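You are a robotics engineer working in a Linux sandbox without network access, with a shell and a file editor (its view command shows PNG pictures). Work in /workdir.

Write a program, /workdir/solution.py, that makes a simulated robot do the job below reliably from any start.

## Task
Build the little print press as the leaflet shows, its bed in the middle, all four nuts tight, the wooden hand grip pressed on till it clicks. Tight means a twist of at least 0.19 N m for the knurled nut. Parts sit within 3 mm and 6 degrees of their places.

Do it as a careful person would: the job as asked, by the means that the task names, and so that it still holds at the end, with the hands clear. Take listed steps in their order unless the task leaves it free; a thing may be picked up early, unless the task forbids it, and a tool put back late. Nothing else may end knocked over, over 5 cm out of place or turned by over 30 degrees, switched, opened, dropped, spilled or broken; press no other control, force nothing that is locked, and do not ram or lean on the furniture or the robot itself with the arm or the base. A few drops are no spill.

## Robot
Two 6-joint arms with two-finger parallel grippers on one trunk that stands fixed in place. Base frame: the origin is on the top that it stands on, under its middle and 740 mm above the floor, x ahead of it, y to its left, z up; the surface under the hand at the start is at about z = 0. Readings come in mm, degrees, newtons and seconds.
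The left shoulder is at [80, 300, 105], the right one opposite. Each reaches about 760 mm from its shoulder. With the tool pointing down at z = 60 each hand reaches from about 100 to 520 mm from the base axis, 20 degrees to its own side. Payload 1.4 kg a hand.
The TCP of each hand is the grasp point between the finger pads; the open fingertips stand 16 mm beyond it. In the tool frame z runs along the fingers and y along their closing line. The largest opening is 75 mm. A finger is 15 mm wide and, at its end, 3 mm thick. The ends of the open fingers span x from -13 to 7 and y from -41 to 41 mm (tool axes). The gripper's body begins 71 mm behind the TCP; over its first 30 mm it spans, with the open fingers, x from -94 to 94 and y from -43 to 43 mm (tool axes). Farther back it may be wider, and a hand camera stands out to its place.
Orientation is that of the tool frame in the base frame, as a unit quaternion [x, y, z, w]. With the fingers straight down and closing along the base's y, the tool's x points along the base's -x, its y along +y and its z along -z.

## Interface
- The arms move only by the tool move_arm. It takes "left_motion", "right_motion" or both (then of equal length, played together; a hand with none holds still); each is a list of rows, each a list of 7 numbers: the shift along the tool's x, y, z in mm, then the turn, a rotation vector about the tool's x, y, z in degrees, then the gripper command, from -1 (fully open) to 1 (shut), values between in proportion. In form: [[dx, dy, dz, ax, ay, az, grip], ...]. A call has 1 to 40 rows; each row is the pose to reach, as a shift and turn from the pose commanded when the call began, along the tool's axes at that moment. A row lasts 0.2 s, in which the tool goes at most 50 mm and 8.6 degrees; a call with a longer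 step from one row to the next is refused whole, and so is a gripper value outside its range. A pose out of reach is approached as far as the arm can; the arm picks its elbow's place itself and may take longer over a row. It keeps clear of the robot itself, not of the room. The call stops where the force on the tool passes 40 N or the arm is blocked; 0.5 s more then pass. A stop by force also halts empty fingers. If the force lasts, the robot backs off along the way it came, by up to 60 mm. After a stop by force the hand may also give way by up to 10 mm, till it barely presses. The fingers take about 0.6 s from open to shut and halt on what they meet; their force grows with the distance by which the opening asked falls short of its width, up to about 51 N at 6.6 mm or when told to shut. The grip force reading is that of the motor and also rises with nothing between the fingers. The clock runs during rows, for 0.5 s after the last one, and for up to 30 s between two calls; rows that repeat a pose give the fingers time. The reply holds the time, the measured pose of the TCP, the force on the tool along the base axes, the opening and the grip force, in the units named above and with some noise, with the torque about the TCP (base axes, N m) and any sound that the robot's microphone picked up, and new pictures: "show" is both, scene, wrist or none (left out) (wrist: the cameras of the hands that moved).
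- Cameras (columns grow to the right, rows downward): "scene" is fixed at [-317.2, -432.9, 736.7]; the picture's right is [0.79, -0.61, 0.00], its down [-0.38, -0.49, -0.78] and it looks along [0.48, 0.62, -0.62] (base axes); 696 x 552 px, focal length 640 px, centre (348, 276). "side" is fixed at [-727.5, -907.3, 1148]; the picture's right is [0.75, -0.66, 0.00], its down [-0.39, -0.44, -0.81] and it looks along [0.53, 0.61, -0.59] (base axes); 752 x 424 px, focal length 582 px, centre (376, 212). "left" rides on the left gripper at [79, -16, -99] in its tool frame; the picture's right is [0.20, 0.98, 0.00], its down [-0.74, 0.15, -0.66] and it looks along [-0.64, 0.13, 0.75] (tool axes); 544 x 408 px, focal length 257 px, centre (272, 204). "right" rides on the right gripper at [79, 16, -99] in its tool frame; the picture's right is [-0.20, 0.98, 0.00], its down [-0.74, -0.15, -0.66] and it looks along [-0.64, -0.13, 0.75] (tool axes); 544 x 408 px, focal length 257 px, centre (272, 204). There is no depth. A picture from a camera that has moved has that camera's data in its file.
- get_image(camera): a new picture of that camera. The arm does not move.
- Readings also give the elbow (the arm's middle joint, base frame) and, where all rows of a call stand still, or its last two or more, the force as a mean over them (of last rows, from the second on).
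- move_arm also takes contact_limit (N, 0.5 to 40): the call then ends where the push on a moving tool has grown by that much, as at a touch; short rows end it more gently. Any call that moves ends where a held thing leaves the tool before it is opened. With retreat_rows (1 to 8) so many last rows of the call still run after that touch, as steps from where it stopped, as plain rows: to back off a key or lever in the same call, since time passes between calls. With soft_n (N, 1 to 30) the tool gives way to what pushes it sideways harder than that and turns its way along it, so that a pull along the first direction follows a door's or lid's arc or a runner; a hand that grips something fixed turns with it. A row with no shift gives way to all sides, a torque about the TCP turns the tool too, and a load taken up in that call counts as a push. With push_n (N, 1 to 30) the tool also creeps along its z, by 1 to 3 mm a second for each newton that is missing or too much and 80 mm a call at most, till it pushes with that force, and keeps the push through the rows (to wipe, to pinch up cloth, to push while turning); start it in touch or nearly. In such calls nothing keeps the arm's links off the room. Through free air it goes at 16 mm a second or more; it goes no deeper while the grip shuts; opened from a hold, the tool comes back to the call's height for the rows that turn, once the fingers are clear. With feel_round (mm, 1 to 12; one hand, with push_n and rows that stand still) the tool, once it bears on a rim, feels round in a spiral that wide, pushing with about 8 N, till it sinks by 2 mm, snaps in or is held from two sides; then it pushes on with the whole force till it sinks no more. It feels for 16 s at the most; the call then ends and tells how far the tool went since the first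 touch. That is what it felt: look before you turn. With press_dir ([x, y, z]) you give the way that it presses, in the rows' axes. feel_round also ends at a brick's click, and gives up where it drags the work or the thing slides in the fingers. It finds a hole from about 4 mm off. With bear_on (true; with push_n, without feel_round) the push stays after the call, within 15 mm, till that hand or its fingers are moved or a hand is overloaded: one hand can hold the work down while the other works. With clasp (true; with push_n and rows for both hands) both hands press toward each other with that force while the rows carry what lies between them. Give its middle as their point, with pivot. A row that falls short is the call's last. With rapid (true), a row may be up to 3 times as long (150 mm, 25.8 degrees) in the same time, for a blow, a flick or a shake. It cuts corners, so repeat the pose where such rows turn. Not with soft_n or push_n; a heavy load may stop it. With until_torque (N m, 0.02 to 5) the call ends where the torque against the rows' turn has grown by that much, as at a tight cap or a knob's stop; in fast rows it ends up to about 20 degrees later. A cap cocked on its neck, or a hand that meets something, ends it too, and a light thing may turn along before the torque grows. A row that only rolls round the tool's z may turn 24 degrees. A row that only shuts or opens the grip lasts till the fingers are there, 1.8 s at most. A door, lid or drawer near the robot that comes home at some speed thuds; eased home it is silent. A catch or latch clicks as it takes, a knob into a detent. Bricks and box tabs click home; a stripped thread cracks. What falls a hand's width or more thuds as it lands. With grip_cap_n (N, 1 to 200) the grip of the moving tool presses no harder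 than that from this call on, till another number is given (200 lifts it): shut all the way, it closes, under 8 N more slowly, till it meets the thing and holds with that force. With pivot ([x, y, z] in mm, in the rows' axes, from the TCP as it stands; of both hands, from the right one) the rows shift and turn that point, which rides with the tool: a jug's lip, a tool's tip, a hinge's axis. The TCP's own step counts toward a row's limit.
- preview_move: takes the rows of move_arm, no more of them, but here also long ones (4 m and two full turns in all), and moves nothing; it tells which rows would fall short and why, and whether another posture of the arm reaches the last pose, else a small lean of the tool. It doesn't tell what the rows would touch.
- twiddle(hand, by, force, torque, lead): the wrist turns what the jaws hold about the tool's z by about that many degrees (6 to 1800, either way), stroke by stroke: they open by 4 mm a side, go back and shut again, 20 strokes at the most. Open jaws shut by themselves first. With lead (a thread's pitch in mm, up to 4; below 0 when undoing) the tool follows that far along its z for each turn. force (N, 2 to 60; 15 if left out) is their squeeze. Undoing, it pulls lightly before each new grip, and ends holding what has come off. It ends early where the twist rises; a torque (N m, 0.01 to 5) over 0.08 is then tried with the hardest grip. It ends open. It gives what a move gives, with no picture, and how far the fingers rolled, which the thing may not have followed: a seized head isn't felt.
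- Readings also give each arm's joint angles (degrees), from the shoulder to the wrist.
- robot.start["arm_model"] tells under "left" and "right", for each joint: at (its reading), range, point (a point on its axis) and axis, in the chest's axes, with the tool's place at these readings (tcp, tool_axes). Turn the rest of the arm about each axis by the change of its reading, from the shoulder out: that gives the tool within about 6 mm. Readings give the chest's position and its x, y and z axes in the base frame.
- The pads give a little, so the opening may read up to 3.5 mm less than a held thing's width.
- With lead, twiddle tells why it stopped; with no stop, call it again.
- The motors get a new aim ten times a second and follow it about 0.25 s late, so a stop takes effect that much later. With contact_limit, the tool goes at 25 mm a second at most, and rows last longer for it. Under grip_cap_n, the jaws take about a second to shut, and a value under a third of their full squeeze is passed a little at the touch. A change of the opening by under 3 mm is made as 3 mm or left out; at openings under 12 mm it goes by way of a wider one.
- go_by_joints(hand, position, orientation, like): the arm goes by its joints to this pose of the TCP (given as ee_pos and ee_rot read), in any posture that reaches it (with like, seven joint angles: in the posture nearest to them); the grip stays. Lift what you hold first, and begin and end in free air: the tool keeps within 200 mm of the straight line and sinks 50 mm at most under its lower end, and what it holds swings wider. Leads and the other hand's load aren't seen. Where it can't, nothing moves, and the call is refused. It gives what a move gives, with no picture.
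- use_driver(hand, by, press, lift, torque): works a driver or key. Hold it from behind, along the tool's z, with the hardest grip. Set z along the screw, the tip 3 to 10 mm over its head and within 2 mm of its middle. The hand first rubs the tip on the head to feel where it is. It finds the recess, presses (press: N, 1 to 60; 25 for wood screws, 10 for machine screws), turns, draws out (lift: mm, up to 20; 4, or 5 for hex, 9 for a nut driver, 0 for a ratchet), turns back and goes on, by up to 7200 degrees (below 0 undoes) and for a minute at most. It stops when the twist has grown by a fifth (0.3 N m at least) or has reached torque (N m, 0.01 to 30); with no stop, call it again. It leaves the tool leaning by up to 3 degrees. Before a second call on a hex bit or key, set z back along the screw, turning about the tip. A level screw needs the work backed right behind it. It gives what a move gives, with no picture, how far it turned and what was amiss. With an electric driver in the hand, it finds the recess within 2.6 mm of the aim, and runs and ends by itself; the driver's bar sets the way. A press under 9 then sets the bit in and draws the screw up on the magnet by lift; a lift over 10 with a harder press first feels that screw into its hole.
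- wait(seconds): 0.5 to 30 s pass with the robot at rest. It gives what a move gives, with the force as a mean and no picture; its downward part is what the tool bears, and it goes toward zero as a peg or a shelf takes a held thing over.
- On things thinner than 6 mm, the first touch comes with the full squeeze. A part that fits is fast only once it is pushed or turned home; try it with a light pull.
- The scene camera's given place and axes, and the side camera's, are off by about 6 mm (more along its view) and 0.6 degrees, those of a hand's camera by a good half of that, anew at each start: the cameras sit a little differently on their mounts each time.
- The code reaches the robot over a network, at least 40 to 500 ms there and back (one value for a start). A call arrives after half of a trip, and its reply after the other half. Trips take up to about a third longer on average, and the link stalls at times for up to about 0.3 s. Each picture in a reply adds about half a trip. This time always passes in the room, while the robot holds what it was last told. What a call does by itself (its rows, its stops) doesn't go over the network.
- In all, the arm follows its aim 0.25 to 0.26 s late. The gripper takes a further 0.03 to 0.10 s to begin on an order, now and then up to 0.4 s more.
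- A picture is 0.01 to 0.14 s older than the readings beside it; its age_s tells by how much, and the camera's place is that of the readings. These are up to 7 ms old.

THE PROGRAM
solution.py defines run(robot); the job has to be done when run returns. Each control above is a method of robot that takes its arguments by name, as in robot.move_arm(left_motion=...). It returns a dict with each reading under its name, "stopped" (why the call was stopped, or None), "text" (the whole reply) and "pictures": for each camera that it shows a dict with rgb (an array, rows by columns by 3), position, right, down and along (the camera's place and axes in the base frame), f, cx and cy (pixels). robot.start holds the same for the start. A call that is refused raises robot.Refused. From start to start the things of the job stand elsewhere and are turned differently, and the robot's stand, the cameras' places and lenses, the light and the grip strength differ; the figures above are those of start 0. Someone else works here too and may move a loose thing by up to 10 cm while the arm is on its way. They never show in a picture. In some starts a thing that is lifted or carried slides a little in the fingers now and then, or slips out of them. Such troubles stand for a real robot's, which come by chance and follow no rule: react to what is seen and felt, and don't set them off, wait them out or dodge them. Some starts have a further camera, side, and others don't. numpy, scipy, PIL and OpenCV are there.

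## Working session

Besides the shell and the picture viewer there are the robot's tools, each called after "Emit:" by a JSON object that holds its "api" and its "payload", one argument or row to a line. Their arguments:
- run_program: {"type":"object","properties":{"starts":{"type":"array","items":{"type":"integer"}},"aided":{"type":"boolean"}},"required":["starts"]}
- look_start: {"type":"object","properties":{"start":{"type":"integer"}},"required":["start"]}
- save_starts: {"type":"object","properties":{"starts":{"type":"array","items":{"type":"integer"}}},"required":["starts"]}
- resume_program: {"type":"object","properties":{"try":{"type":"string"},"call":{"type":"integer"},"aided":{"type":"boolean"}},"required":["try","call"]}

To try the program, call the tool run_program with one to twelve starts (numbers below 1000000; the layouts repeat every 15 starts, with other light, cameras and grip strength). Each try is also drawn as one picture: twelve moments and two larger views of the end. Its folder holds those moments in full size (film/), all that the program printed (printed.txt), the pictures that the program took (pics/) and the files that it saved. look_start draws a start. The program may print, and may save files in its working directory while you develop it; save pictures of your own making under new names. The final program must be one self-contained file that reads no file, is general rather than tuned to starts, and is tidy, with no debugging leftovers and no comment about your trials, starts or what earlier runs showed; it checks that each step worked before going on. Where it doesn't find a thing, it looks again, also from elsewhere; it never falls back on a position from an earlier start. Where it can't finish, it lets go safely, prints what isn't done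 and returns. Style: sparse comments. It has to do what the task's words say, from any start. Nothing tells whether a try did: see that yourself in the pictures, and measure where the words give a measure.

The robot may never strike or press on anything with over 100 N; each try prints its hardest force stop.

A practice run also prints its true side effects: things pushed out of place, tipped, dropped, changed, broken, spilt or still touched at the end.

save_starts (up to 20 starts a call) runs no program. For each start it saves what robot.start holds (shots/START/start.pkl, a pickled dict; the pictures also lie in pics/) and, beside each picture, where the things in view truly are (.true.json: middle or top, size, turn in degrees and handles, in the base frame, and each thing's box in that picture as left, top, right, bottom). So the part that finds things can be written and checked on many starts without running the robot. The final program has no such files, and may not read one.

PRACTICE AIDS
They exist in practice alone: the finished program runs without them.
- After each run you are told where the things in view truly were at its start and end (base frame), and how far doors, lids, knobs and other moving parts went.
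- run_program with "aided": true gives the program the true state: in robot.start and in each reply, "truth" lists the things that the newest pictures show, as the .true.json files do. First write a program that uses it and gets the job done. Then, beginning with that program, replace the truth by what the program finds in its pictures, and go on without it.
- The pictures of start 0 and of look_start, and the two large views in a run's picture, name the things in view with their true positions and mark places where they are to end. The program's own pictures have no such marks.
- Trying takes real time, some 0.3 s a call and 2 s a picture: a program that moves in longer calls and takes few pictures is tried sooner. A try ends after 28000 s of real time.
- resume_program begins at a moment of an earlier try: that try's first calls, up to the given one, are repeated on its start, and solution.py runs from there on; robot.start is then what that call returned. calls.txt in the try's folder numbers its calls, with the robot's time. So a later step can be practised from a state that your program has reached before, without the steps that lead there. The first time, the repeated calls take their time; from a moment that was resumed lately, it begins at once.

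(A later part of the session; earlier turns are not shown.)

Emit:
{"api": "run_program", "payload": {
  "starts": [30,31,32,33,34,35,36,37,38,39,40,41]
}}

```text
start 30: the program ran to its end; ended at 17 s after 9 calls; force stops 0; side effects: none; picture: runs/024_start30/film.png
truly, at the start (base frame, mm): press base middle [228.0, 177.0, 55.0], turned -38.0 degrees; short bearing block middle [472.0, 516.0, 11.0], turned -27.0 degrees; short bearing block middle [438.0, 357.0, 11.0], turned 109.0 degrees; tall bearing block middle [223.0, 540.0, 19.0], turned 27.0 degrees; tall bearing block middle [268.0, 354.0, 19.0], turned 97.0 degrees; yoke middle [313.0, 669.0, 10.0], turned -159.0 degrees; yoke middle [255.0, 443.0, 10.0], turned -19.0 degrees; plain steel roller middle [225.0, -15.0, 22.0], turned 90.0 degrees; brass drive roller middle [285.0, -25.0, 22.0], turned 90.0 degrees; white guide roller middle [358.0, 1.0, 11.0], turned 54.0 degrees; white guide roller middle [390.0, -15.0, 21.0], turned 90.0 degrees; press bed middle [370.0, 510.0, 17.0], turned 0.0 degrees; lino block middle [106.0, 473.0, 4.0], turned -6.0 degrees; knurled nut middle [143.0, -82.0, 8.0], turned 162.0 degrees; knurled nut middle [461.0, -111.0, 8.0], turned -164.0 degrees; knurled nut middle [164.0, 27.0, 8.0], turned -164.0 degrees
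truly, at the end (base frame, mm): press base middle [228.0, 177.0, 55.0], turned -38.0 degrees; short bearing block middle [472.0, 516.0, 11.0], turned -27.0 degrees; short bearing block middle [438.0, 357.0, 11.0], turned 109.0 degrees; tall bearing block middle [223.0, 540.0, 19.0], turned 27.0 degrees; tall bearing block middle [268.0, 354.0, 19.0], turned 97.0 degrees; yoke middle [313.0, 669.0, 10.0], turned -159.0 degrees; yoke middle [255.0, 443.0, 10.0], turned -19.0 degrees; plain steel roller middle [225.0, -15.0, 22.0], turned 90.0 degrees; brass drive roller middle [285.0, -25.0, 22.0], turned 90.0 degrees; white guide roller middle [358.0, 1.0, 11.0], turned 54.0 degrees; white guide roller middle [390.0, -15.0, 21.0], turned 90.0 degrees; press bed middle [370.0, 510.0, 17.0], turned 0.0 degrees; lino block middle [106.0, 473.0, 4.0], turned -6.0 degrees; knurled nut middle [600.0, -161.0, 8.0], turned -23.0 degrees; knurled nut middle [143.0, -82.0, 8.0], turned 162.0 degrees; knurled nut middle [461.0, -111.0, 8.0], turned -164.0 degrees
                               ^^^^^^^^^^^^
AttributeError: 'NoneType' object has no attribute 'at'

start 31: the program ran to its end; ended at 16 s after 9 calls; force stops 0; side effects: none; picture: runs/024_start31/film.png
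truly, at the start (base frame, mm): press base middle [199.0, -79.0, 55.0], turned -83.0 degrees; short bearing block middle [357.0, -84.0, 11.0], turned 68.0 degrees; short bearing block middle [280.0, 62.0, 11.0], turned -63.0 degrees; tall bearing block middle [-32.0, 271.0, 19.0], turned -145.0 degrees; tall bearing block middle [390.0, 223.0, 19.0], turned -30.0 degrees; yoke middle [161.0, 64.0, 10.0], turned -41.0 degrees; yoke middle [241.0, 437.0, 10.0], turned -58.0 degrees; plain steel roller middle [175.0, -265.0, 22.0], turned 90.0 degrees; brass drive roller middle [235.0, -275.0, 22.0], turned 90.0 degrees; white guide roller middle [274.0, -252.0, 11.0], turned -171.0 degrees; white guide roller middle [315.0, -249.0, 11.0], turned 167.0 degrees; press bed middle [315.0, 268.0, 17.0], turned -3.0 degrees; lino block middle [342.0, 134.0, 4.0], turned 63.0 degrees; knurled nut middle [367.0, -532.0, 8.0], turned -56.0 degrees; knurled nut middle [36.0, -423.0, 8.0], turned -10.0 degrees; knurled nut middle [433.0, -429.0, 8.0], turned -107.0 degrees
truly, at the end (base frame, mm): press base middle [199.0, -79.0, 55.0], turned -83.0 degrees; short bearing block middle [357.0, -84.0, 11.0], turned 68.0 degrees; short bearing block middle [280.0, 62.0, 11.0], turned -63.0 degrees; tall bearing block middle [-32.0, 271.0, 19.0], turned -145.0 degrees; tall bearing block middle [390.0, 223.0, 19.0], turned -30.0 degrees; yoke middle [161.0, 64.0, 10.0], turned -41.0 degrees; yoke middle [241.0, 437.0, 10.0], turned -58.0 degrees; plain steel roller middle [175.0, -265.0, 22.0], turned 90.0 degrees; brass drive roller middle [235.0, -275.0, 22.0], turned 90.0 degrees; white guide roller middle [274.0, -252.0, 11.0], turned -171.0 degrees; white guide roller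 middle [315.0, -249.0, 11.0], turned 167.0 degrees; press bed middle [315.0, 268.0, 17.0], turned -3.0 degrees; lino block middle [342.0, 134.0, 4.0], turned 63.0 degrees; knurled nut middle [367.0, -532.0, 8.0], turned -56.0 degrees; knurled nut middle [36.0, -423.0, 8.0], turned -10.0 degrees; knurled nut middle [433.0, -429.0, 8.0], turned -107.0 degrees
                               ^^^^^^^^^^^^
AttributeError: 'NoneType' object has no attribute 'at'

start 32: the program ran to its end; ended at 117 s after 60 calls; force stops 0; side effects: none; picture: runs/024_start32/film.png
truly, at the start (base frame, mm): press base middle [348.0, 7.0, 55.0], turned -84.0 degrees; short bearing block middle [142.0, 121.0, 11.0], turned -83.0 degrees; short bearing block middle [321.0, -106.0, 11.0], turned 81.0 degrees; tall bearing block middle [248.0, 306.0, 19.0], turned -124.0 degrees; tall bearing block middle [315.0, 122.0, 19.0], turned -95.0 degrees; yoke middle [219.0, 409.0, 10.0], turned 36.0 degrees; yoke middle [515.0, 278.0, 10.0], turned 132.0 degrees; plain steel roller middle [225.0, -215.0, 22.0], turned 90.0 degrees; brass drive roller middle [285.0, -225.0, 22.0], turned 90.0 degrees; white guide roller middle [325.0, -235.0, 11.0], turned 163.0 degrees; white guide roller middle [360.0, -217.0, 11.0], turned 8.0 degrees; press bed middle [370.0, 310.0, 17.0], turned 0.0 degrees; lino block middle [174.0, 189.0, 4.0], turned 144.0 degrees; knurled nut middle [422.0, -299.0, 8.0], turned -39.0 degrees; knurled nut middle [310.0, -467.0, 8.0], turned -163.0 degrees; knurled nut middle [414.0, -490.0, 8.0], turned 64.0 degrees
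truly, at the end (base frame, mm): press base middle [348.0, 7.0, 55.0], turned -84.0 degrees; short bearing block middle [142.0, 121.0, 11.0], turned -83.0 degrees; short bearing block middle [321.0, -106.0, 11.0], turned 81.0 degrees; tall bearing block middle [248.0, 306.0, 19.0], turned -124.0 degrees; tall bearing block middle [315.0, 122.0, 19.0], turned -95.0 degrees; yoke middle [219.0, 409.0, 10.0], turned 36.0 degrees; yoke middle [515.0, 278.0, 10.0], turned 132.0 degrees; plain steel roller middle [225.0, -215.0, 22.0], turned 90.0 degrees; brass drive roller middle [285.0, -225.0, 22.0], turned 90.0 degrees; white guide roller middle [325.0, -235.0, 11.0], turned 163.0 degrees; white guide roller middle [360.0, -217.0, 11.0], turned 8.0 degrees; press bed middle [370.0, 310.0, 17.0], turned 0.0 degrees; lino block middle [174.0, 189.0, 4.0], turned 144.0 degrees; knurled nut middle [422.0, -299.0, 8.0], turned -39.0 degrees; knurled nut middle [310.0, -467.0, 8.0], turned -163.0 degrees; knurled nut middle [414.0, -490.0, 8.0], turned 64.0 degrees

start 33: the program ran to its end; ended at 124 s after 57 calls; force stops 0; side effects: none; picture: runs/024_start33/film.png
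truly, at the start (base frame, mm): press base middle [330.0, 34.0, 55.0], turned -3.0 degrees; short bearing block middle [178.0, 31.0, 11.0], turned -22.0 degrees; short bearing block middle [465.0, 311.0, 11.0], turned -144.0 degrees; tall bearing block middle [272.0, 474.0, 19.0], turned 133.0 degrees; tall bearing block middle [455.0, 40.0, 19.0], turned -180.0 degrees; yoke middle [172.0, 271.0, 10.0], turned 127.0 degrees; yoke middle [169.0, 438.0, 10.0], turned 156.0 degrees; plain steel roller middle [225.0, -215.0, 22.0], turned 90.0 degrees; brass drive roller middle [285.0, -225.0, 22.0], turned 90.0 degrees; white guide roller middle [361.0, -203.0, 11.0], turned 42.0 degrees; white guide roller middle [390.0, -215.0, 21.0], turned 90.0 degrees; press bed middle [370.0, 310.0, 17.0], turned 0.0 degrees; lino block middle [143.0, 128.0, 4.0], turned 167.0 degrees; knurled nut middle [443.0, -386.0, 8.0], turned 100.0 degrees; knurled nut middle [387.0, -328.0, 8.0], turned -69.0 degrees; knurled nut middle [168.0, -147.0, 8.0], turned 129.0 degrees
truly, at the end (base frame, mm): press base middle [330.0, 34.0, 55.0], turned -3.0 degrees; short bearing block middle [178.0, 31.0, 11.0], turned -22.0 degrees; short bearing block middle [465.0, 311.0, 11.0], turned -144.0 degrees; tall bearing block middle [272.0, 474.0, 19.0], turned 133.0 degrees; tall bearing block middle [455.0, 40.0, 19.0], turned -180.0 degrees; yoke middle [172.0, 271.0, 10.0], turned 127.0 degrees; yoke middle [169.0, 438.0, 10.0], turned 156.0 degrees; plain steel roller middle [225.0, -215.0, 22.0], turned 90.0 degrees; brass drive roller middle [285.0, -225.0, 22.0], turned 90.0 degrees; white guide roller middle [361.0, -203.0, 11.0], turned 42.0 degrees; white guide roller middle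 [390.0, -215.0, 21.0], turned 90.0 degrees; press bed middle [370.0, 310.0, 17.0], turned 0.0 degrees; lino block middle [143.0, 128.0, 4.0], turned 167.0 degrees; knurled nut middle [443.0, -386.0, 8.0], turned 100.0 degrees; knurled nut middle [387.0, -328.0, 8.0], turned -69.0 degrees; knurled nut middle [168.0, -147.0, 8.0], turned 129.0 degrees

start 34: the program ran to its end; ended at 136 s after 60 calls; force stops 0; side effects: none; picture: runs/024_start34/film.png
truly, at the start (base frame, mm): press base middle [300.0, 113.0, 55.0], turned -89.0 degrees; short bearing block middle [166.0, 216.0, 11.0], turned 22.0 degrees; short bearing block middle [406.0, 293.0, 11.0], turned 176.0 degrees; tall bearing block middle [82.0, 515.0, 19.0], turned 112.0 degrees; yoke middle [186.0, 361.0, 10.0], turned 66.0 degrees; yoke middle [445.0, 436.0, 10.0], turned -173.0 degrees; plain steel roller middle [225.0, -65.0, 22.0], turned 90.0 degrees; brass drive roller middle [285.0, -75.0, 22.0], turned 90.0 degrees; white guide roller middle [326.0, -79.0, 11.0], turned -50.0 degrees; white guide roller middle [366.0, -59.0, 11.0], turned 4.0 degrees; press bed middle [376.0, 458.0, 17.0], turned 1.0 degrees; lino block middle [243.0, 261.0, 4.0], turned 99.0 degrees; knurled nut middle [157.0, 81.0, 8.0], turned -75.0 degrees; knurled nut middle [500.0, -274.0, 8.0], turned -81.0 degrees; knurled nut middle [72.0, -50.0, 8.0], turned 65.0 degrees; knurled nut middle [371.0, -236.0, 8.0], turned -140.0 degrees
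truly, at the end (base frame, mm): press base middle [300.0, 113.0, 55.0], turned -89.0 degrees; short bearing block middle [166.0, 216.0, 11.0], turned 22.0 degrees; short bearing block middle [406.0, 293.0, 11.0], turned 176.0 degrees; tall bearing block middle [82.0, 515.0, 19.0], turned 112.0 degrees; yoke middle [186.0, 361.0, 10.0], turned 66.0 degrees; yoke middle [445.0, 436.0, 10.0], turned -173.0 degrees; plain steel roller middle [225.0, -65.0, 22.0], turned 90.0 degrees; brass drive roller middle [285.0, -75.0, 22.0], turned 90.0 degrees; white guide roller middle [326.0, -79.0, 11.0], turned -50.0 degrees; white guide roller middle [366.0, -59.0, 11.0], turned 4.0 degrees; press bed middle [376.0, 458.0, 17.0], turned 1.0 degrees; lino block middle [243.0, 261.0, 4.0], turned 99.0 degrees; knurled nut middle [157.0, 81.0, 8.0], turned -75.0 degrees; knurled nut middle [500.0, -274.0, 8.0], turned -81.0 degrees; knurled nut middle [72.0, -50.0, 8.0], turned 65.0 degrees; knurled nut middle [371.0, -236.0, 8.0], turned -140.0 degrees

start 35: the program ran to its end; ended at 135 s after 59 calls; force stops 0; side effects: none; picture: runs/024_start35/film.png
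truly, at the start (base frame, mm): press base middle [295.0, 100.0, 55.0], turned -90.0 degrees; short bearing block middle [385.0, -18.0, 11.0], turned 68.0 degrees; short bearing block middle [95.0, 426.0, 11.0], turned -103.0 degrees; tall bearing block middle [228.0, 282.0, 19.0], turned -84.0 degrees; tall bearing block middle [239.0, 397.0, 19.0], turned 98.0 degrees; yoke middle [275.0, 235.0, 10.0], turned -96.0 degrees; yoke middle [166.0, 526.0, 10.0], turned 59.0 degrees; plain steel roller middle [225.0, -115.0, 22.0], turned 90.0 degrees; brass drive roller middle [285.0, -125.0, 22.0], turned 90.0 degrees; white guide roller middle [323.0, -110.0, 11.0], turned 96.0 degrees; white guide roller middle [363.0, -112.0, 11.0], turned -175.0 degrees; press bed middle [370.0, 410.0, 17.0], turned 0.0 degrees; lino block middle [359.0, 262.0, 4.0], turned 176.0 degrees; knurled nut middle [321.0, -261.0, 8.0], turned 162.0 degrees; knurled nut middle [474.0, -99.0, 8.0], turned -21.0 degrees; knurled nut middle [179.0, -348.0, 8.0], turned -96.0 degrees
truly, at the end (base frame, mm): press base middle [295.0, 100.0, 55.0], turned -90.0 degrees; short bearing block middle [385.0, -18.0, 11.0], turned 68.0 degrees; short bearing block middle [95.0, 426.0, 11.0], turned -103.0 degrees; tall bearing block middle [228.0, 282.0, 19.0], turned -84.0 degrees; tall bearing block middle [239.0, 397.0, 19.0], turned 98.0 degrees; yoke middle [275.0, 235.0, 10.0], turned -96.0 degrees; yoke middle [166.0, 526.0, 10.0], turned 59.0 degrees; plain steel roller middle [225.0, -115.0, 22.0], turned 90.0 degrees; brass drive roller middle [285.0, -125.0, 22.0], turned 90.0 degrees; white guide roller middle [323.0, -110.0, 11.0], turned 96.0 degrees; white guide roller middle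 [363.0, -112.0, 11.0], turned -175.0 degrees; press bed middle [370.0, 410.0, 17.0], turned 0.0 degrees; lino block middle [359.0, 262.0, 4.0], turned 176.0 degrees; knurled nut middle [321.0, -261.0, 8.0], turned 162.0 degrees; knurled nut middle [474.0, -99.0, 8.0], turned -21.0 degrees; knurled nut middle [179.0, -348.0, 8.0], turned -96.0 degrees

start 36: the program ran to its end; ended at 130 s after 58 calls; force stops 0; side effects: none; picture: runs/024_start36/film.png
truly, at the start (base frame, mm): press base middle [201.0, 27.0, 55.0], turned -111.0 degrees; short bearing block middle [141.0, -127.0, 11.0], turned 76.0 degrees; short bearing block middle [233.0, 372.0, 11.0], turned -22.0 degrees; tall bearing block middle [154.0, 366.0, 19.0], turned 142.0 degrees; tall bearing block middle [249.0, 224.0, 19.0], turned -63.0 degrees; yoke middle [381.0, 139.0, 10.0], turned -120.0 degrees; yoke middle [79.0, 445.0, 10.0], turned -119.0 degrees; plain steel roller middle [225.0, -215.0, 22.0], turned 90.0 degrees; brass drive roller middle [285.0, -225.0, 22.0], turned 90.0 degrees; white guide roller middle [340.0, -215.0, 21.0], turned 90.0 degrees; white guide roller middle [374.0, -235.0, 11.0], turned 169.0 degrees; press bed middle [365.0, 305.0, 17.0], turned 0.0 degrees; lino block middle [385.0, -75.0, 4.0], turned 3.0 degrees; knurled nut middle [442.0, -84.0, 8.0], turned 164.0 degrees; knurled nut middle [383.0, -440.0, 8.0], turned -120.0 degrees; knurled nut middle [308.0, -330.0, 8.0], turned 79.0 degrees
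truly, at the end (base frame, mm): press base middle [201.0, 27.0, 55.0], turned -111.0 degrees; short bearing block middle [141.0, -127.0, 11.0], turned 76.0 degrees; short bearing block middle [233.0, 372.0, 11.0], turned -22.0 degrees; tall bearing block middle [154.0, 366.0, 19.0], turned 142.0 degrees; tall bearing block middle [249.0, 224.0, 19.0], turned -63.0 degrees; yoke middle [381.0, 139.0, 10.0], turned -120.0 degrees; yoke middle [79.0, 445.0, 10.0], turned -119.0 degrees; plain steel roller middle [225.0, -215.0, 22.0], turned 90.0 degrees; brass drive roller middle [285.0, -225.0, 22.0], turned 90.0 degrees; white guide roller middle [340.0, -215.0, 21.0], turned 90.0 degrees; white guide roller middle [374.0, -235.0, 11.0], turned 169.0 degrees; press bed middle [365.0, 305.0, 17.0], turned 0.0 degrees; lino block middle [385.0, -75.0, 4.0], turned 3.0 degrees; knurled nut middle [442.0, -84.0, 8.0], turned 164.0 degrees; knurled nut middle [383.0, -440.0, 8.0], turned -120.0 degrees; knurled nut middle [308.0, -330.0, 8.0], turned 79.0 degrees

start 37: the program ran to its end; ended at 124 s after 62 calls; force stops 0; side effects: none; picture: runs/024_start37/film.png
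truly, at the start (base frame, mm): press base middle [218.0, -70.0, 55.0], turned -88.0 degrees; short bearing block middle [267.0, 74.0, 11.0], turned 130.0 degrees; short bearing block middle [94.0, 89.0, 11.0], turned -80.0 degrees; tall bearing block middle [485.0, 192.0, 19.0], turned 31.0 degrees; tall bearing block middle [186.0, 137.0, 19.0], turned 152.0 degrees; yoke middle [223.0, 235.0, 10.0], turned 142.0 degrees; yoke middle [221.0, 350.0, 10.0], turned 39.0 degrees; plain steel roller middle [225.0, -315.0, 22.0], turned 90.0 degrees; brass drive roller middle [285.0, -325.0, 22.0], turned 90.0 degrees; white guide roller middle [325.0, -299.0, 11.0], turned -91.0 degrees; white guide roller middle [371.0, -328.0, 11.0], turned 145.0 degrees; press bed middle [370.0, 210.0, 17.0], turned 0.0 degrees; lino block middle [377.0, -2.0, 4.0], turned -100.0 degrees; knurled nut middle [481.0, -364.0, 8.0], turned 103.0 degrees; knurled nut middle [548.0, -423.0, 8.0], turned 43.0 degrees; knurled nut middle [440.0, -429.0, 8.0], turned 21.0 degrees
truly, at the end (base frame, mm): press base middle [218.0, -70.0, 55.0], turned -88.0 degrees; short bearing block middle [267.0, 74.0, 11.0], turned 130.0 degrees; short bearing block middle [94.0, 89.0, 11.0], turned -80.0 degrees; tall bearing block middle [485.0, 192.0, 19.0], turned 31.0 degrees; tall bearing block middle [186.0, 137.0, 19.0], turned 152.0 degrees; yoke middle [223.0, 235.0, 10.0], turned 142.0 degrees; yoke middle [221.0, 350.0, 10.0], turned 39.0 degrees; plain steel roller middle [225.0, -315.0, 22.0], turned 90.0 degrees; brass drive roller middle [285.0, -325.0, 22.0], turned 90.0 degrees; white guide roller middle [325.0, -299.0, 11.0], turned -91.0 degrees; white guide roller middle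 [371.0, -328.0, 11.0], turned 145.0 degrees; press bed middle [370.0, 210.0, 17.0], turned 0.0 degrees; lino block middle [377.0, -2.0, 4.0], turned -100.0 degrees; knurled nut middle [548.0, -423.0, 8.0], turned 43.0 degrees; knurled nut middle [440.0, -429.0, 8.0], turned 21.0 degrees; knurled nut middle [106.0, -448.0, 8.0], turned -130.0 degrees

start 38: the program ran to its end; ended at 131 s after 59 calls; force stops 0; side effects: none; picture: runs/024_start38/film.png
truly, at the start (base frame, mm): press base middle [288.0, -18.0, 55.0], turned -91.0 degrees; short bearing block middle [389.0, 142.0, 11.0], turned -110.0 degrees; short bearing block middle [432.0, -27.0, 11.0], turned 158.0 degrees; tall bearing block middle [266.0, 195.0, 19.0], turned -134.0 degrees; tall bearing block middle [175.0, 435.0, 19.0], turned 19.0 degrees; yoke middle [231.0, 284.0, 10.0], turned 68.0 degrees; yoke middle [380.0, 446.0, 10.0], turned -98.0 degrees; plain steel roller middle [225.0, -215.0, 22.0], turned 90.0 degrees; brass drive roller middle [285.0, -225.0, 22.0], turned 90.0 degrees; white guide roller middle [360.0, -200.0, 11.0], turned 10.0 degrees; white guide roller middle [390.0, -215.0, 21.0], turned 90.0 degrees; press bed middle [370.0, 310.0, 17.0], turned 0.0 degrees; lino block middle [247.0, 91.0, 4.0], turned -87.0 degrees; knurled nut middle [412.0, -102.0, 8.0], turned 157.0 degrees; knurled nut middle [444.0, -275.0, 8.0], turned 138.0 degrees; knurled nut middle [148.0, -348.0, 8.0], turned -171.0 degrees
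truly, at the end (base frame, mm): press base middle [288.0, -18.0, 55.0], turned -91.0 degrees; short bearing block middle [389.0, 142.0, 11.0], turned -110.0 degrees; short bearing block middle [432.0, -27.0, 11.0], turned 158.0 degrees; tall bearing block middle [266.0, 195.0, 19.0], turned -134.0 degrees; tall bearing block middle [175.0, 435.0, 19.0], turned 19.0 degrees; yoke middle [231.0, 284.0, 10.0], turned 68.0 degrees; yoke middle [380.0, 446.0, 10.0], turned -98.0 degrees; plain steel roller middle [225.0, -215.0, 22.0], turned 90.0 degrees; brass drive roller middle [285.0, -225.0, 22.0], turned 90.0 degrees; white guide roller middle [360.0, -200.0, 11.0], turned 10.0 degrees; white guide roller middle [390.0, -215.0, 21.0], turned 90.0 degrees; press bed middle [370.0, 310.0, 17.0], turned 0.0 degrees; lino block middle [247.0, 91.0, 4.0], turned -87.0 degrees; knurled nut middle [412.0, -102.0, 8.0], turned 157.0 degrees; knurled nut middle [444.0, -275.0, 8.0], turned 138.0 degrees; knurled nut middle [148.0, -348.0, 8.0], turned -171.0 degrees

start 39: the program ran to its end; ended at 116 s after 60 calls; force stops 0; side effects: none; picture: runs/024_start39/film.png
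truly, at the start (base frame, mm): press base middle [305.0, 26.0, 55.0], turned 54.0 degrees; short bearing block middle [60.0, 125.0, 11.0], turned -13.0 degrees; short bearing block middle [467.0, 450.0, 11.0], turned -105.0 degrees; tall bearing block middle [276.0, 359.0, 19.0], turned -57.0 degrees; tall bearing block middle [186.0, 377.0, 19.0], turned 23.0 degrees; yoke middle [99.0, -60.0, 10.0], turned 151.0 degrees; yoke middle [258.0, 288.0, 10.0], turned 94.0 degrees; plain steel roller middle [225.0, -215.0, 22.0], turned 90.0 degrees; brass drive roller middle [285.0, -225.0, 22.0], turned 90.0 degrees; white guide roller middle [352.0, -225.0, 11.0], turned 29.0 degrees; white guide roller middle [390.0, -215.0, 21.0], turned 90.0 degrees; press bed middle [370.0, 310.0, 17.0], turned 0.0 degrees; lino block middle [127.0, 144.0, 4.0], turned 21.0 degrees; knurled nut middle [456.0, -234.0, 8.0], turned -122.0 degrees; knurled nut middle [460.0, -98.0, 8.0], turned -153.0 degrees; knurled nut middle [160.0, -432.0, 8.0], turned -122.0 degrees
truly, at the end (base frame, mm): press base middle [305.0, 26.0, 55.0], turned 54.0 degrees; short bearing block middle [60.0, 125.0, 11.0], turned -13.0 degrees; short bearing block middle [467.0, 450.0, 11.0], turned -105.0 degrees; tall bearing block middle [276.0, 359.0, 19.0], turned -57.0 degrees; tall bearing block middle [186.0, 377.0, 19.0], turned 23.0 degrees; yoke middle [99.0, -60.0, 10.0], turned 151.0 degrees; yoke middle [258.0, 288.0, 10.0], turned 94.0 degrees; plain steel roller middle [225.0, -215.0, 22.0], turned 90.0 degrees; brass drive roller middle [285.0, -225.0, 22.0], turned 90.0 degrees; white guide roller middle [352.0, -225.0, 11.0], turned 29.0 degrees; white guide roller middle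 [390.0, -215.0, 21.0], turned 90.0 degrees; press bed middle [370.0, 310.0, 17.0], turned 0.0 degrees; lino block middle [127.0, 144.0, 4.0], turned 21.0 degrees; knurled nut middle [456.0, -234.0, 8.0], turned -122.0 degrees; knurled nut middle [460.0, -98.0, 8.0], turned -153.0 degrees; knurled nut middle [160.0, -432.0, 8.0], turned -122.0 degrees

start 40: the program ran to its end; ended at 14 s after 9 calls; force stops 0; side effects: none; picture: runs/024_start40/film.png
truly, at the start (base frame, mm): press base middle [304.0, -207.0, 55.0], turned -85.0 degrees; short bearing block middle [138.0, -132.0, 11.0], turned -29.0 degrees; short bearing block middle [463.0, -271.0, 11.0], turned -15.0 degrees; tall bearing block middle [237.0, 280.0, 19.0], turned 83.0 degrees; yoke middle [176.0, 137.0, 10.0], turned 140.0 degrees; yoke middle [439.0, -66.0, 10.0], turned 143.0 degrees; plain steel roller middle [225.0, -415.0, 22.0], turned 90.0 degrees; brass drive roller middle [285.0, -425.0, 22.0], turned 90.0 degrees; white guide roller middle [360.0, -424.0, 11.0], turned -8.0 degrees; white guide roller middle [390.0, -415.0, 21.0], turned 90.0 degrees; press bed middle [370.0, 110.0, 17.0], turned 0.0 degrees; lino block middle [198.0, -41.0, 4.0], turned -2.0 degrees; knurled nut middle [494.0, -575.0, 8.0], turned 0.0 degrees; knurled nut middle [342.0, -529.0, 8.0], turned 5.0 degrees; knurled nut middle [133.0, -645.0, 8.0], turned 85.0 degrees; knurled nut middle [105.0, -492.0, 8.0], turned -168.0 degrees
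truly, at the end (base frame, mm): press base middle [304.0, -207.0, 55.0], turned -85.0 degrees; short bearing block middle [138.0, -132.0, 11.0], turned -29.0 degrees; short bearing block middle [463.0, -271.0, 11.0], turned -15.0 degrees; tall bearing block middle [345.0, -42.0, 19.0], turned -44.0 degrees; tall bearing block middle [237.0, 280.0, 19.0], turned 83.0 degrees; yoke middle [176.0, 137.0, 10.0], turned 140.0 degrees; yoke middle [439.0, -66.0, 10.0], turned 143.0 degrees; plain steel roller middle [225.0, -415.0, 22.0], turned 90.0 degrees; brass drive roller middle [285.0, -425.0, 22.0], turned 90.0 degrees; white guide roller middle [360.0, -424.0, 11.0], turned -8.0 degrees; white guide roller middle [390.0, -415.0, 21.0], turned 90.0 degrees; press bed middle [370.0, 110.0, 17.0], turned 0.0 degrees; lino block middle [198.0, -41.0, 4.0], turned -2.0 degrees; knurled nut middle [494.0, -575.0, 8.0], turned 0.0 degrees; knurled nut middle [342.0, -529.0, 8.0], turned 5.0 degrees; knurled nut middle [133.0, -645.0, 8.0], turned 85.0 degrees
                               ^^^^^^^^^^^^
AttributeError: 'NoneType' object has no attribute 'at'

start 41: the program ran to its end; ended at 131 s after 58 calls; force stops 0; side effects: none; picture: runs/024_start41/film.png
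truly, at the start (base frame, mm): press base middle [287.0, 86.0, 55.0], turned 93.0 degrees; short bearing block middle [81.0, 112.0, 11.0], turned 121.0 degrees; short bearing block middle [154.0, 248.0, 11.0], turned 0.0 degrees; tall bearing block middle [205.0, 448.0, 19.0], turned 26.0 degrees; yoke middle [208.0, 218.0, 10.0], turned -34.0 degrees; yoke middle [119.0, 453.0, 10.0], turned -130.0 degrees; plain steel roller middle [175.0, -115.0, 22.0], turned 90.0 degrees; brass drive roller middle [235.0, -125.0, 22.0], turned 90.0 degrees; white guide roller middle [272.0, -124.0, 11.0], turned -5.0 degrees; white guide roller middle [308.0, -136.0, 11.0], turned 141.0 degrees; press bed middle [320.0, 410.0, 17.0], turned 0.0 degrees; lino block middle [313.0, 237.0, 4.0], turned -17.0 degrees; knurled nut middle [93.0, -134.0, 8.0], turned -50.0 degrees; knurled nut middle [433.0, -242.0, 8.0], turned -113.0 degrees; knurled nut middle [405.0, -155.0, 8.0], turned -163.0 degrees; knurled nut middle [369.0, -39.0, 8.0], turned 122.0 degrees
truly, at the end (base frame, mm): press base middle [287.0, 86.0, 55.0], turned 93.0 degrees; short bearing block middle [81.0, 112.0, 11.0], turned 121.0 degrees; short bearing block middle [154.0, 248.0, 11.0], turned 0.0 degrees; tall bearing block middle [292.0, 581.0, 19.0], turned -21.0 degrees; tall bearing block middle [205.0, 448.0, 19.0], turned 26.0 degrees; yoke middle [208.0, 218.0, 10.0], turned -34.0 degrees; yoke middle [119.0, 453.0, 10.0], turned -130.0 degrees; plain steel roller middle [175.0, -115.0, 22.0], turned 90.0 degrees; brass drive roller middle [235.0, -125.0, 22.0], turned 90.0 degrees; white guide roller middle [272.0, -124.0, 11.0], turned -5.0 degrees; white guide roller middle [308.0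, -136.0, 11.0], turned 141.0 degrees; press bed middle [320.0, 410.0, 17.0], turned 0.0 degrees; lino block middle [313.0, 237.0, 4.0], turned -17.0 degrees; knurled nut middle [93.0, -134.0, 8.0], turned -50.0 degrees; knurled nut middle [433.0, -242.0, 8.0], turned -113.0 degrees; knurled nut middle [405.0, -155.0, 8.0], turned -163.0 degrees
```

```bash
cd /workdir; cat dev/lg.py dev/truth.py dev/vs.py dev/ed.py; for s in 32 33 34 35 36 37 38 39 41; do echo == $s; grep THING runs/024_start$s/out.txt | cut -d' ' -f4- | tr '\n' ';' | sed 's/  */ /g; s/bearing block//g; s/roller//g'; echo; done
```

```text
import sys; sys.path[:0]=['/workdir','/workdir/dev']
import pickle,glob,cv2,numpy as np
from sheet import sheet
def load(run): return pickle.load(open(glob.glob(f'/workdir/runs/{run}*')[0]+'/log.pkl','rb'))
def pics(L):
    "index = view number; (side, picture, reading before)"
    P=[]
    for i,(n,k,r) in enumerate(L):
        if n=='get_image': P.append((k['camera'],r['pictures'][k['camera']],L[i-1][2]))
    return P
def crop(p,box,s,g=.8):
    "box in the 2x flipped view"
    im=p['rgb'][::-1,::-1,::-1]; a,b,c,d=[v//2 for v in box]
    return cv2.resize((255*(im[b:d,a:c]/255.)**g).astype('u1'),None,fx=s,fy=s,interpolation=cv2.INTER_CUBIC)
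from sol import *
import dbg; dbg.G.quiet=True
KIND={k.name:k for k in (BASE,)+PARTS}
class Run:
    def __init__(s,run):
        s.dir=glob.glob(f'/workdir/runs/{run}*')[0]; s.L=load(run); s.views,s.kept=pickle.load(open(s.dir+'/fits.pkl','rb'))
    def pic(s,n):
        d=s.views[n]; return s.L[d['call']][2]['pictures'][d['side']]
    def view(s,n):
        d=s.views[n]; v=View(s.pic(n)); v.camera=d['camera']; v.free=np.unpackbits(d['free'])[:v.free.size].reshape(v.free.shape); v.tool=d['tool']; return v
    def seen(s,n,kind): return [k[4] for k in s.kept if k[0]==n and k[2]==kind.name and k[1]=='measure']
def draw(f,s=3,gamma=.7,pad=12,box=None):
    v=f.view; uv=Outline(v,f.shape,f.seen,f.others).uv
    if len(uv)==0: uv=np.array([[100,100.]])
    if box is None: box=np.r_[np.maximum(uv.min(0)-pad,0),np.minimum(uv.max(0)+pad,v.rgb.shape[1::-1])].astype(int)
    im=(255*(v.rgb[box[1]:box[3],box[0]:box[2],::-1]/255.)**gamma).astype('u1'); im=cv2.resize(im,None,fx=s,fy=s,interpolation=cv2.INTER_CUBIC)
    for q in uv: cv2.circle(im,tuple(np.int32(np.round(((q+.5-box[:2])*s-.5)*16))),14,(0,0,255),-1,cv2.LINE_AA,4)
    return np.ascontiguousarray(im[::-1,::-1])
import json,glob
def truth(s):
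    T={}
    for f in glob.glob(f'/workdir/shots/{s}/pics/*.true.json'):
        for t in json.load(open(f))['things']:
            T[(t['name'],tuple(t['centre']) if 'centre' in t else str(t))]=t
    return [T[k] for k in sorted(T)]
import sys,cv2; sys.path.insert(0,'/workdir/dev')
from sheet import sheet
import glob
run=glob.glob(f'/workdir/runs/{sys.argv[1]}*')[0]; ns=sys.argv[2].split(','); sc=float(sys.argv[3]) if len(sys.argv)>3 else .6
ims=[]
for n in ns:
    im=cv2.imread(f'{run}/views/{int(n):03d}.jpg'); cv2.putText(im,n,(5,30),0,1,(0,255,0),2)
    if len(sys.argv)>4:
        a,b,c,d=map(int,sys.argv[4].split(',')); im=im[b:d,a:c]
    ims.append(im)
sheet(ims,min(len(ims),2 if len(ims)<5 else 3),'/workdir/v/a.png',sc)
def sub(f,a,b,n=1):
    f='/workdir/src/'+{p[0]:p for p in __import__('os').listdir('/workdir/src')}[f] if len(f)==1 else f
    s=open(f).read(); assert s.count(a)>=1,(f,a); assert n==0 or s.count(a)==1,('many',f,a); open(f,'w').write(s.replace(a,b))
def cut(f,a,b,new):
    "replace from the start of a up to (not including) b; b None = end"
    f='/workdir/src/'+{p[0]:p for p in __import__('os').listdir('/workdir/src')}[f]
    s=open(f).read(); i=s.index(a); j=len(s) if b is None else s.index(b,i+1); open(f,'w').write(s[:i]+new+s[j:])
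== 32
press base [346.15 14.18 -0.33] 97.65 True;short  [142.37 129.28 0.02] 8.48 True;short  [ 320.58 -100.71 -0. ] 171.34 True;lino block [162.89 194.31 -0. ] 55.59 True;tall  [309.9 131.54 0.06] -4.58 True;bed [366.41 320.14 13.35] 90.34 True;yoke [511.19 289.95 0. ] 43.43 True;tall  [244.08 315.04 0.01] 146.56 True;yoke [218.18 409.13 -0.03] 127.10 True;white guide  [ 328.63 -228.89 10.82] 87.80 True;white guide  [ 364.88 -206.93 10.96] 99.52 True;brass  [ 286.41 -212.4 21.78] -89.87 True;nut [ 552.75 -294.49 0. ] 0.06 True;nut [ 417.05 -301.89 0. ] 0.03 True;nut [ 309.6 -469.83 0.01] 0.08 True;nut [ 412.96 -491.61 -0. ] 0.00 True;hand grip [ 243.95 -368.55 31.25] -88.33 True;
== 33
press base [336.64 24.58 -0.09] 176.82 True;brass  [ 287.85 -228.68 21.97] -91.67 True;short  [185.6 21.94 0.02] 67.82 True;white guide  [ 372.74 -219.29 6.13] 87.27 True;white guide  [ 416.73 -253.26 6.5 ] 88.20 False;steel  [ 226.75 -226.86 21.87] 85.16 True;lino block [150.44 119.62 0. ] 77.07 True;nut [174.8 -54.13 0.01] -0.01 True;nut [ 172.78 -153.52 0.03] 0.04 True;nut [ 387.21 -350.02 -0.01] -0.02 True;nut [ 441.08 -411.55 -0.01] 0.01 True;hand grip [ 239.3 -383.36 30.93] -91.44 True;short  [483.37 302.53 -0.02] 125.23 True;bed [388.47 299.39 13.67] 88.41 True;tall  [295.77 466.15 0. ] 41.61 True;yoke [179.42 261.27 -0. ] 37.22 True;
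== 34
press base [304.04 108.09 -0.13] 89.54 True;bed [393.04 450.78 12.95] 89.05 True;brass  [283.56 -69.41 18.14] -92.22 True;short  [417.57 284.68 -0. ] 83.81 True;lino block [253.58 257.4 -0.01] 7.10 True;yoke [461.25 427.2 0. ] 94.82 True;tall  [220.57 460.47 -0. ] 81.39 True;nut [160.92 80.57 0.01] 0.03 True;short  [172.87 216.49 0.01] 110.12 True;tall  [ 99.44 516.26 0.01] 19.54 True;yoke [199.12 359.12 0.01] 154.19 True;white guide  [327.54 -86.23 10.98] 79.16 True;white guide  [367.95 -65.55 11.1 ] 94.74 True;steel  [224.96 -68.03 22.07] 88.02 True;nut [ 367.75 -243.69 0. ] -0.02 True;hand grip [ 237.93 -224.6 31. ] -91.81 True;nut [ 494.38 -284.63 -0. ] -0.00 True;
== 35
press base [292.24 111.64 0.27] 91.19 True;bed [357.17 419.25 12.8 ] 91.65 True;lino block [347.97 269.96 0.02] 88.83 True;tall  [219.85 289.35 0.01] 7.17 True;yoke [268.82 246.02 0.01] 175.09 True;short  [ 90.43 411.2 -0. ] 170.03 True;tall  [228.81 405.34 -0.03] 9.21 True;yoke [159.47 514.59 0. ] 151.45 True;hand grip [-102.46 338.51 30.84] -76.51 True;short  [381.73 -6.23 -0. ] 159.61 True;white guide  [ 365.33 -100.3 6.06] 101.49 True;brass  [ 285.96 -106.03 21.95] -88.49 True;white guide  [323.96 -92.67 10.74] 97.79 True;nut [ 326.72 -248.03 0.01] -0.01 True;nut [ 490.25 -142.97 0. ] -0.08 True;
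== 36
press base [197.25 19.01 0.05] 67.31 True;tall  [256.22 220.06 0. ] 23.64 True;yoke [384.74 126.68 -0. ] 146.88 True;bed [371.95 294.46 12.65] 88.27 True;short  [ 134.27 -134.08 -0.01] 164.85 True;white guide  [ 369.47 -246.16 6.02] 81.83 True;white guide  [ 344.95 -225.28 6.06] 89.00 True;lino block [378.07 -88.17 -0. ] 91.67 True;brass  [ 275.19 -224.36 21.92] -91.43 True;nut [ 297.02 -339.48 0.01] 0.06 True;nut [433.12 -97.62 0. ] -0.01 True;nut [ 369.13 -451.63 0. ] 0.06 True;hand grip [ 227.14 -376.33 31.07] -91.57 True;nut [ 479.59 -259.66 -0.01] 0.01 True;
== 37
press base [218.04 -69.77 -0.15] 92.12 True;short  [94.28 86.51 -0.01] 9.64 True;short  [267.87 70.96 -0. ] 40.27 True;bed [373.02 207.74 13. ] 90.06 True;lino block [379.68 -5.1 -0.01] 170.58 True;tall  [488.32 188.66 -0. ] 120.66 True;tall  [188.17 134.75 0. ] 61.82 True;yoke [225.7 233. -0. ] 51.78 True;white guide  [ 331.46 -302.64 6.01] 95.11 True;white guide  [ 378.61 -332.24 6.02] 86.74 True;yoke [224.81 350.71 0. ] 128.61 True;nut [ 477.71 -373.14 -0. ] 0.04 True;nut [ 438.14 -438.03 -0. ] -0.05 True;brass  [ 290.85 -318.57 13.69] -89.26 True;hand grip [ 242.59 -473.1 31.14] -89.42 True;nut [ 101.47 -454.25 0.01] 0.00 True;
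== 38
press base [284.7 -23.73 -0.35] 87.74 True;short  [388.06 133.12 0.01] 158.96 True;bed [373.05 302.12 13. ] 89.05 True;lino block [244.54 83.6 0. ] 2.24 True;tall  [266.71 188.48 0.04] 134.40 True;yoke [232.86 276.52 0. ] 156.77 True;yoke [385.91 439.39 -0.01] 170.41 True;white guide  [ 358.18 -212.58 6.07] 89.42 True;white guide  [ 401.28 -235.88 6.71] 88.01 False;short  [427.36 -35.16 -0.01] 67.07 True;brass  [ 276.65 -220.29 17.88] -90.53 True;nut [ 307.66 -361.1 0.01] -0.02 True;nut [ 433.47 -284.8 -0. ] -0.00 True;nut [ 405.63 -109.63 0. ] -0.00 True;hand grip [ 229.3 -374.67 26.35] -90.74 True;
== 39
press base [303.67 19.08 0.01] 53.20 True;short  [ 61.19 129.55 -0.01] 75.21 True;bed [375.46 301.38 12.96] 88.71 True;lino block [128.05 142.1 -0.01] 110.19 True;short  [477.17 440.34 -0. ] 163.52 True;tall  [284.62 355.94 -0.01] 31.65 True;yoke [264.6 284.59 -0.01] 2.83 True;tall  [195.78 375.02 0.02] 111.85 True;white guide  [ 351.7 -232.49 6.1 ] 104.57 True;white guide  [ 387.38 -223.84 20.83] 89.00 True;yoke [ 94.56 -61.76 0.01] 59.57 True;brass  [ 278.91 -223.34 21.73] -90.53 True;nut [ 453.69 -105.73 -0. ] -0.01 True;nut [ 448.09 -243.57 0. ] -0.00 True;nut [ 511.21 -321.83 -0.01] -0.01 True;hand grip [ 233.29 -377.54 26.54] -90.85 True;
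== 41
press base [289.63 86.19 -0.31] 92.66 True;short  [ 81.44 109.97 0.01] 31.59 True;short  [152.2 247.06 -0.01] 91.03 True;white guide  [ 281.34 -120.64 6.61] 85.56 True;bed [320.56 411.2 13.04] 90.30 True;lino block [313.53 237.13 -0.01] 73.23 True;yoke [208.81 218.14 -0.01] 56.31 True;white guide  [ 315.51 -134.27 6.7 ] 91.62 True;tall  [287.75 586.55 -0. ] 69.94 True;tall  [205.19 449.37 -0.01] 116.83 True;yoke [116.79 455.52 0.01] 140.95 True;steel  [ 177.8 -116.96 21.99] 90.45 True;brass  [ 237.31 -116.27 21.95] -89.62 True;hand grip [ 194.28 -272.61 31.18] -89.56 True;nut [373.81 -44.55 -0. ] -0.02 True;nut [ 436.14 -240.74 0. ] 0.03 True;nut [ 407.67 -154.83 -0. ] 0.01 True;nut [ 95.6 -135.94 0. ] 0.08 True;
```

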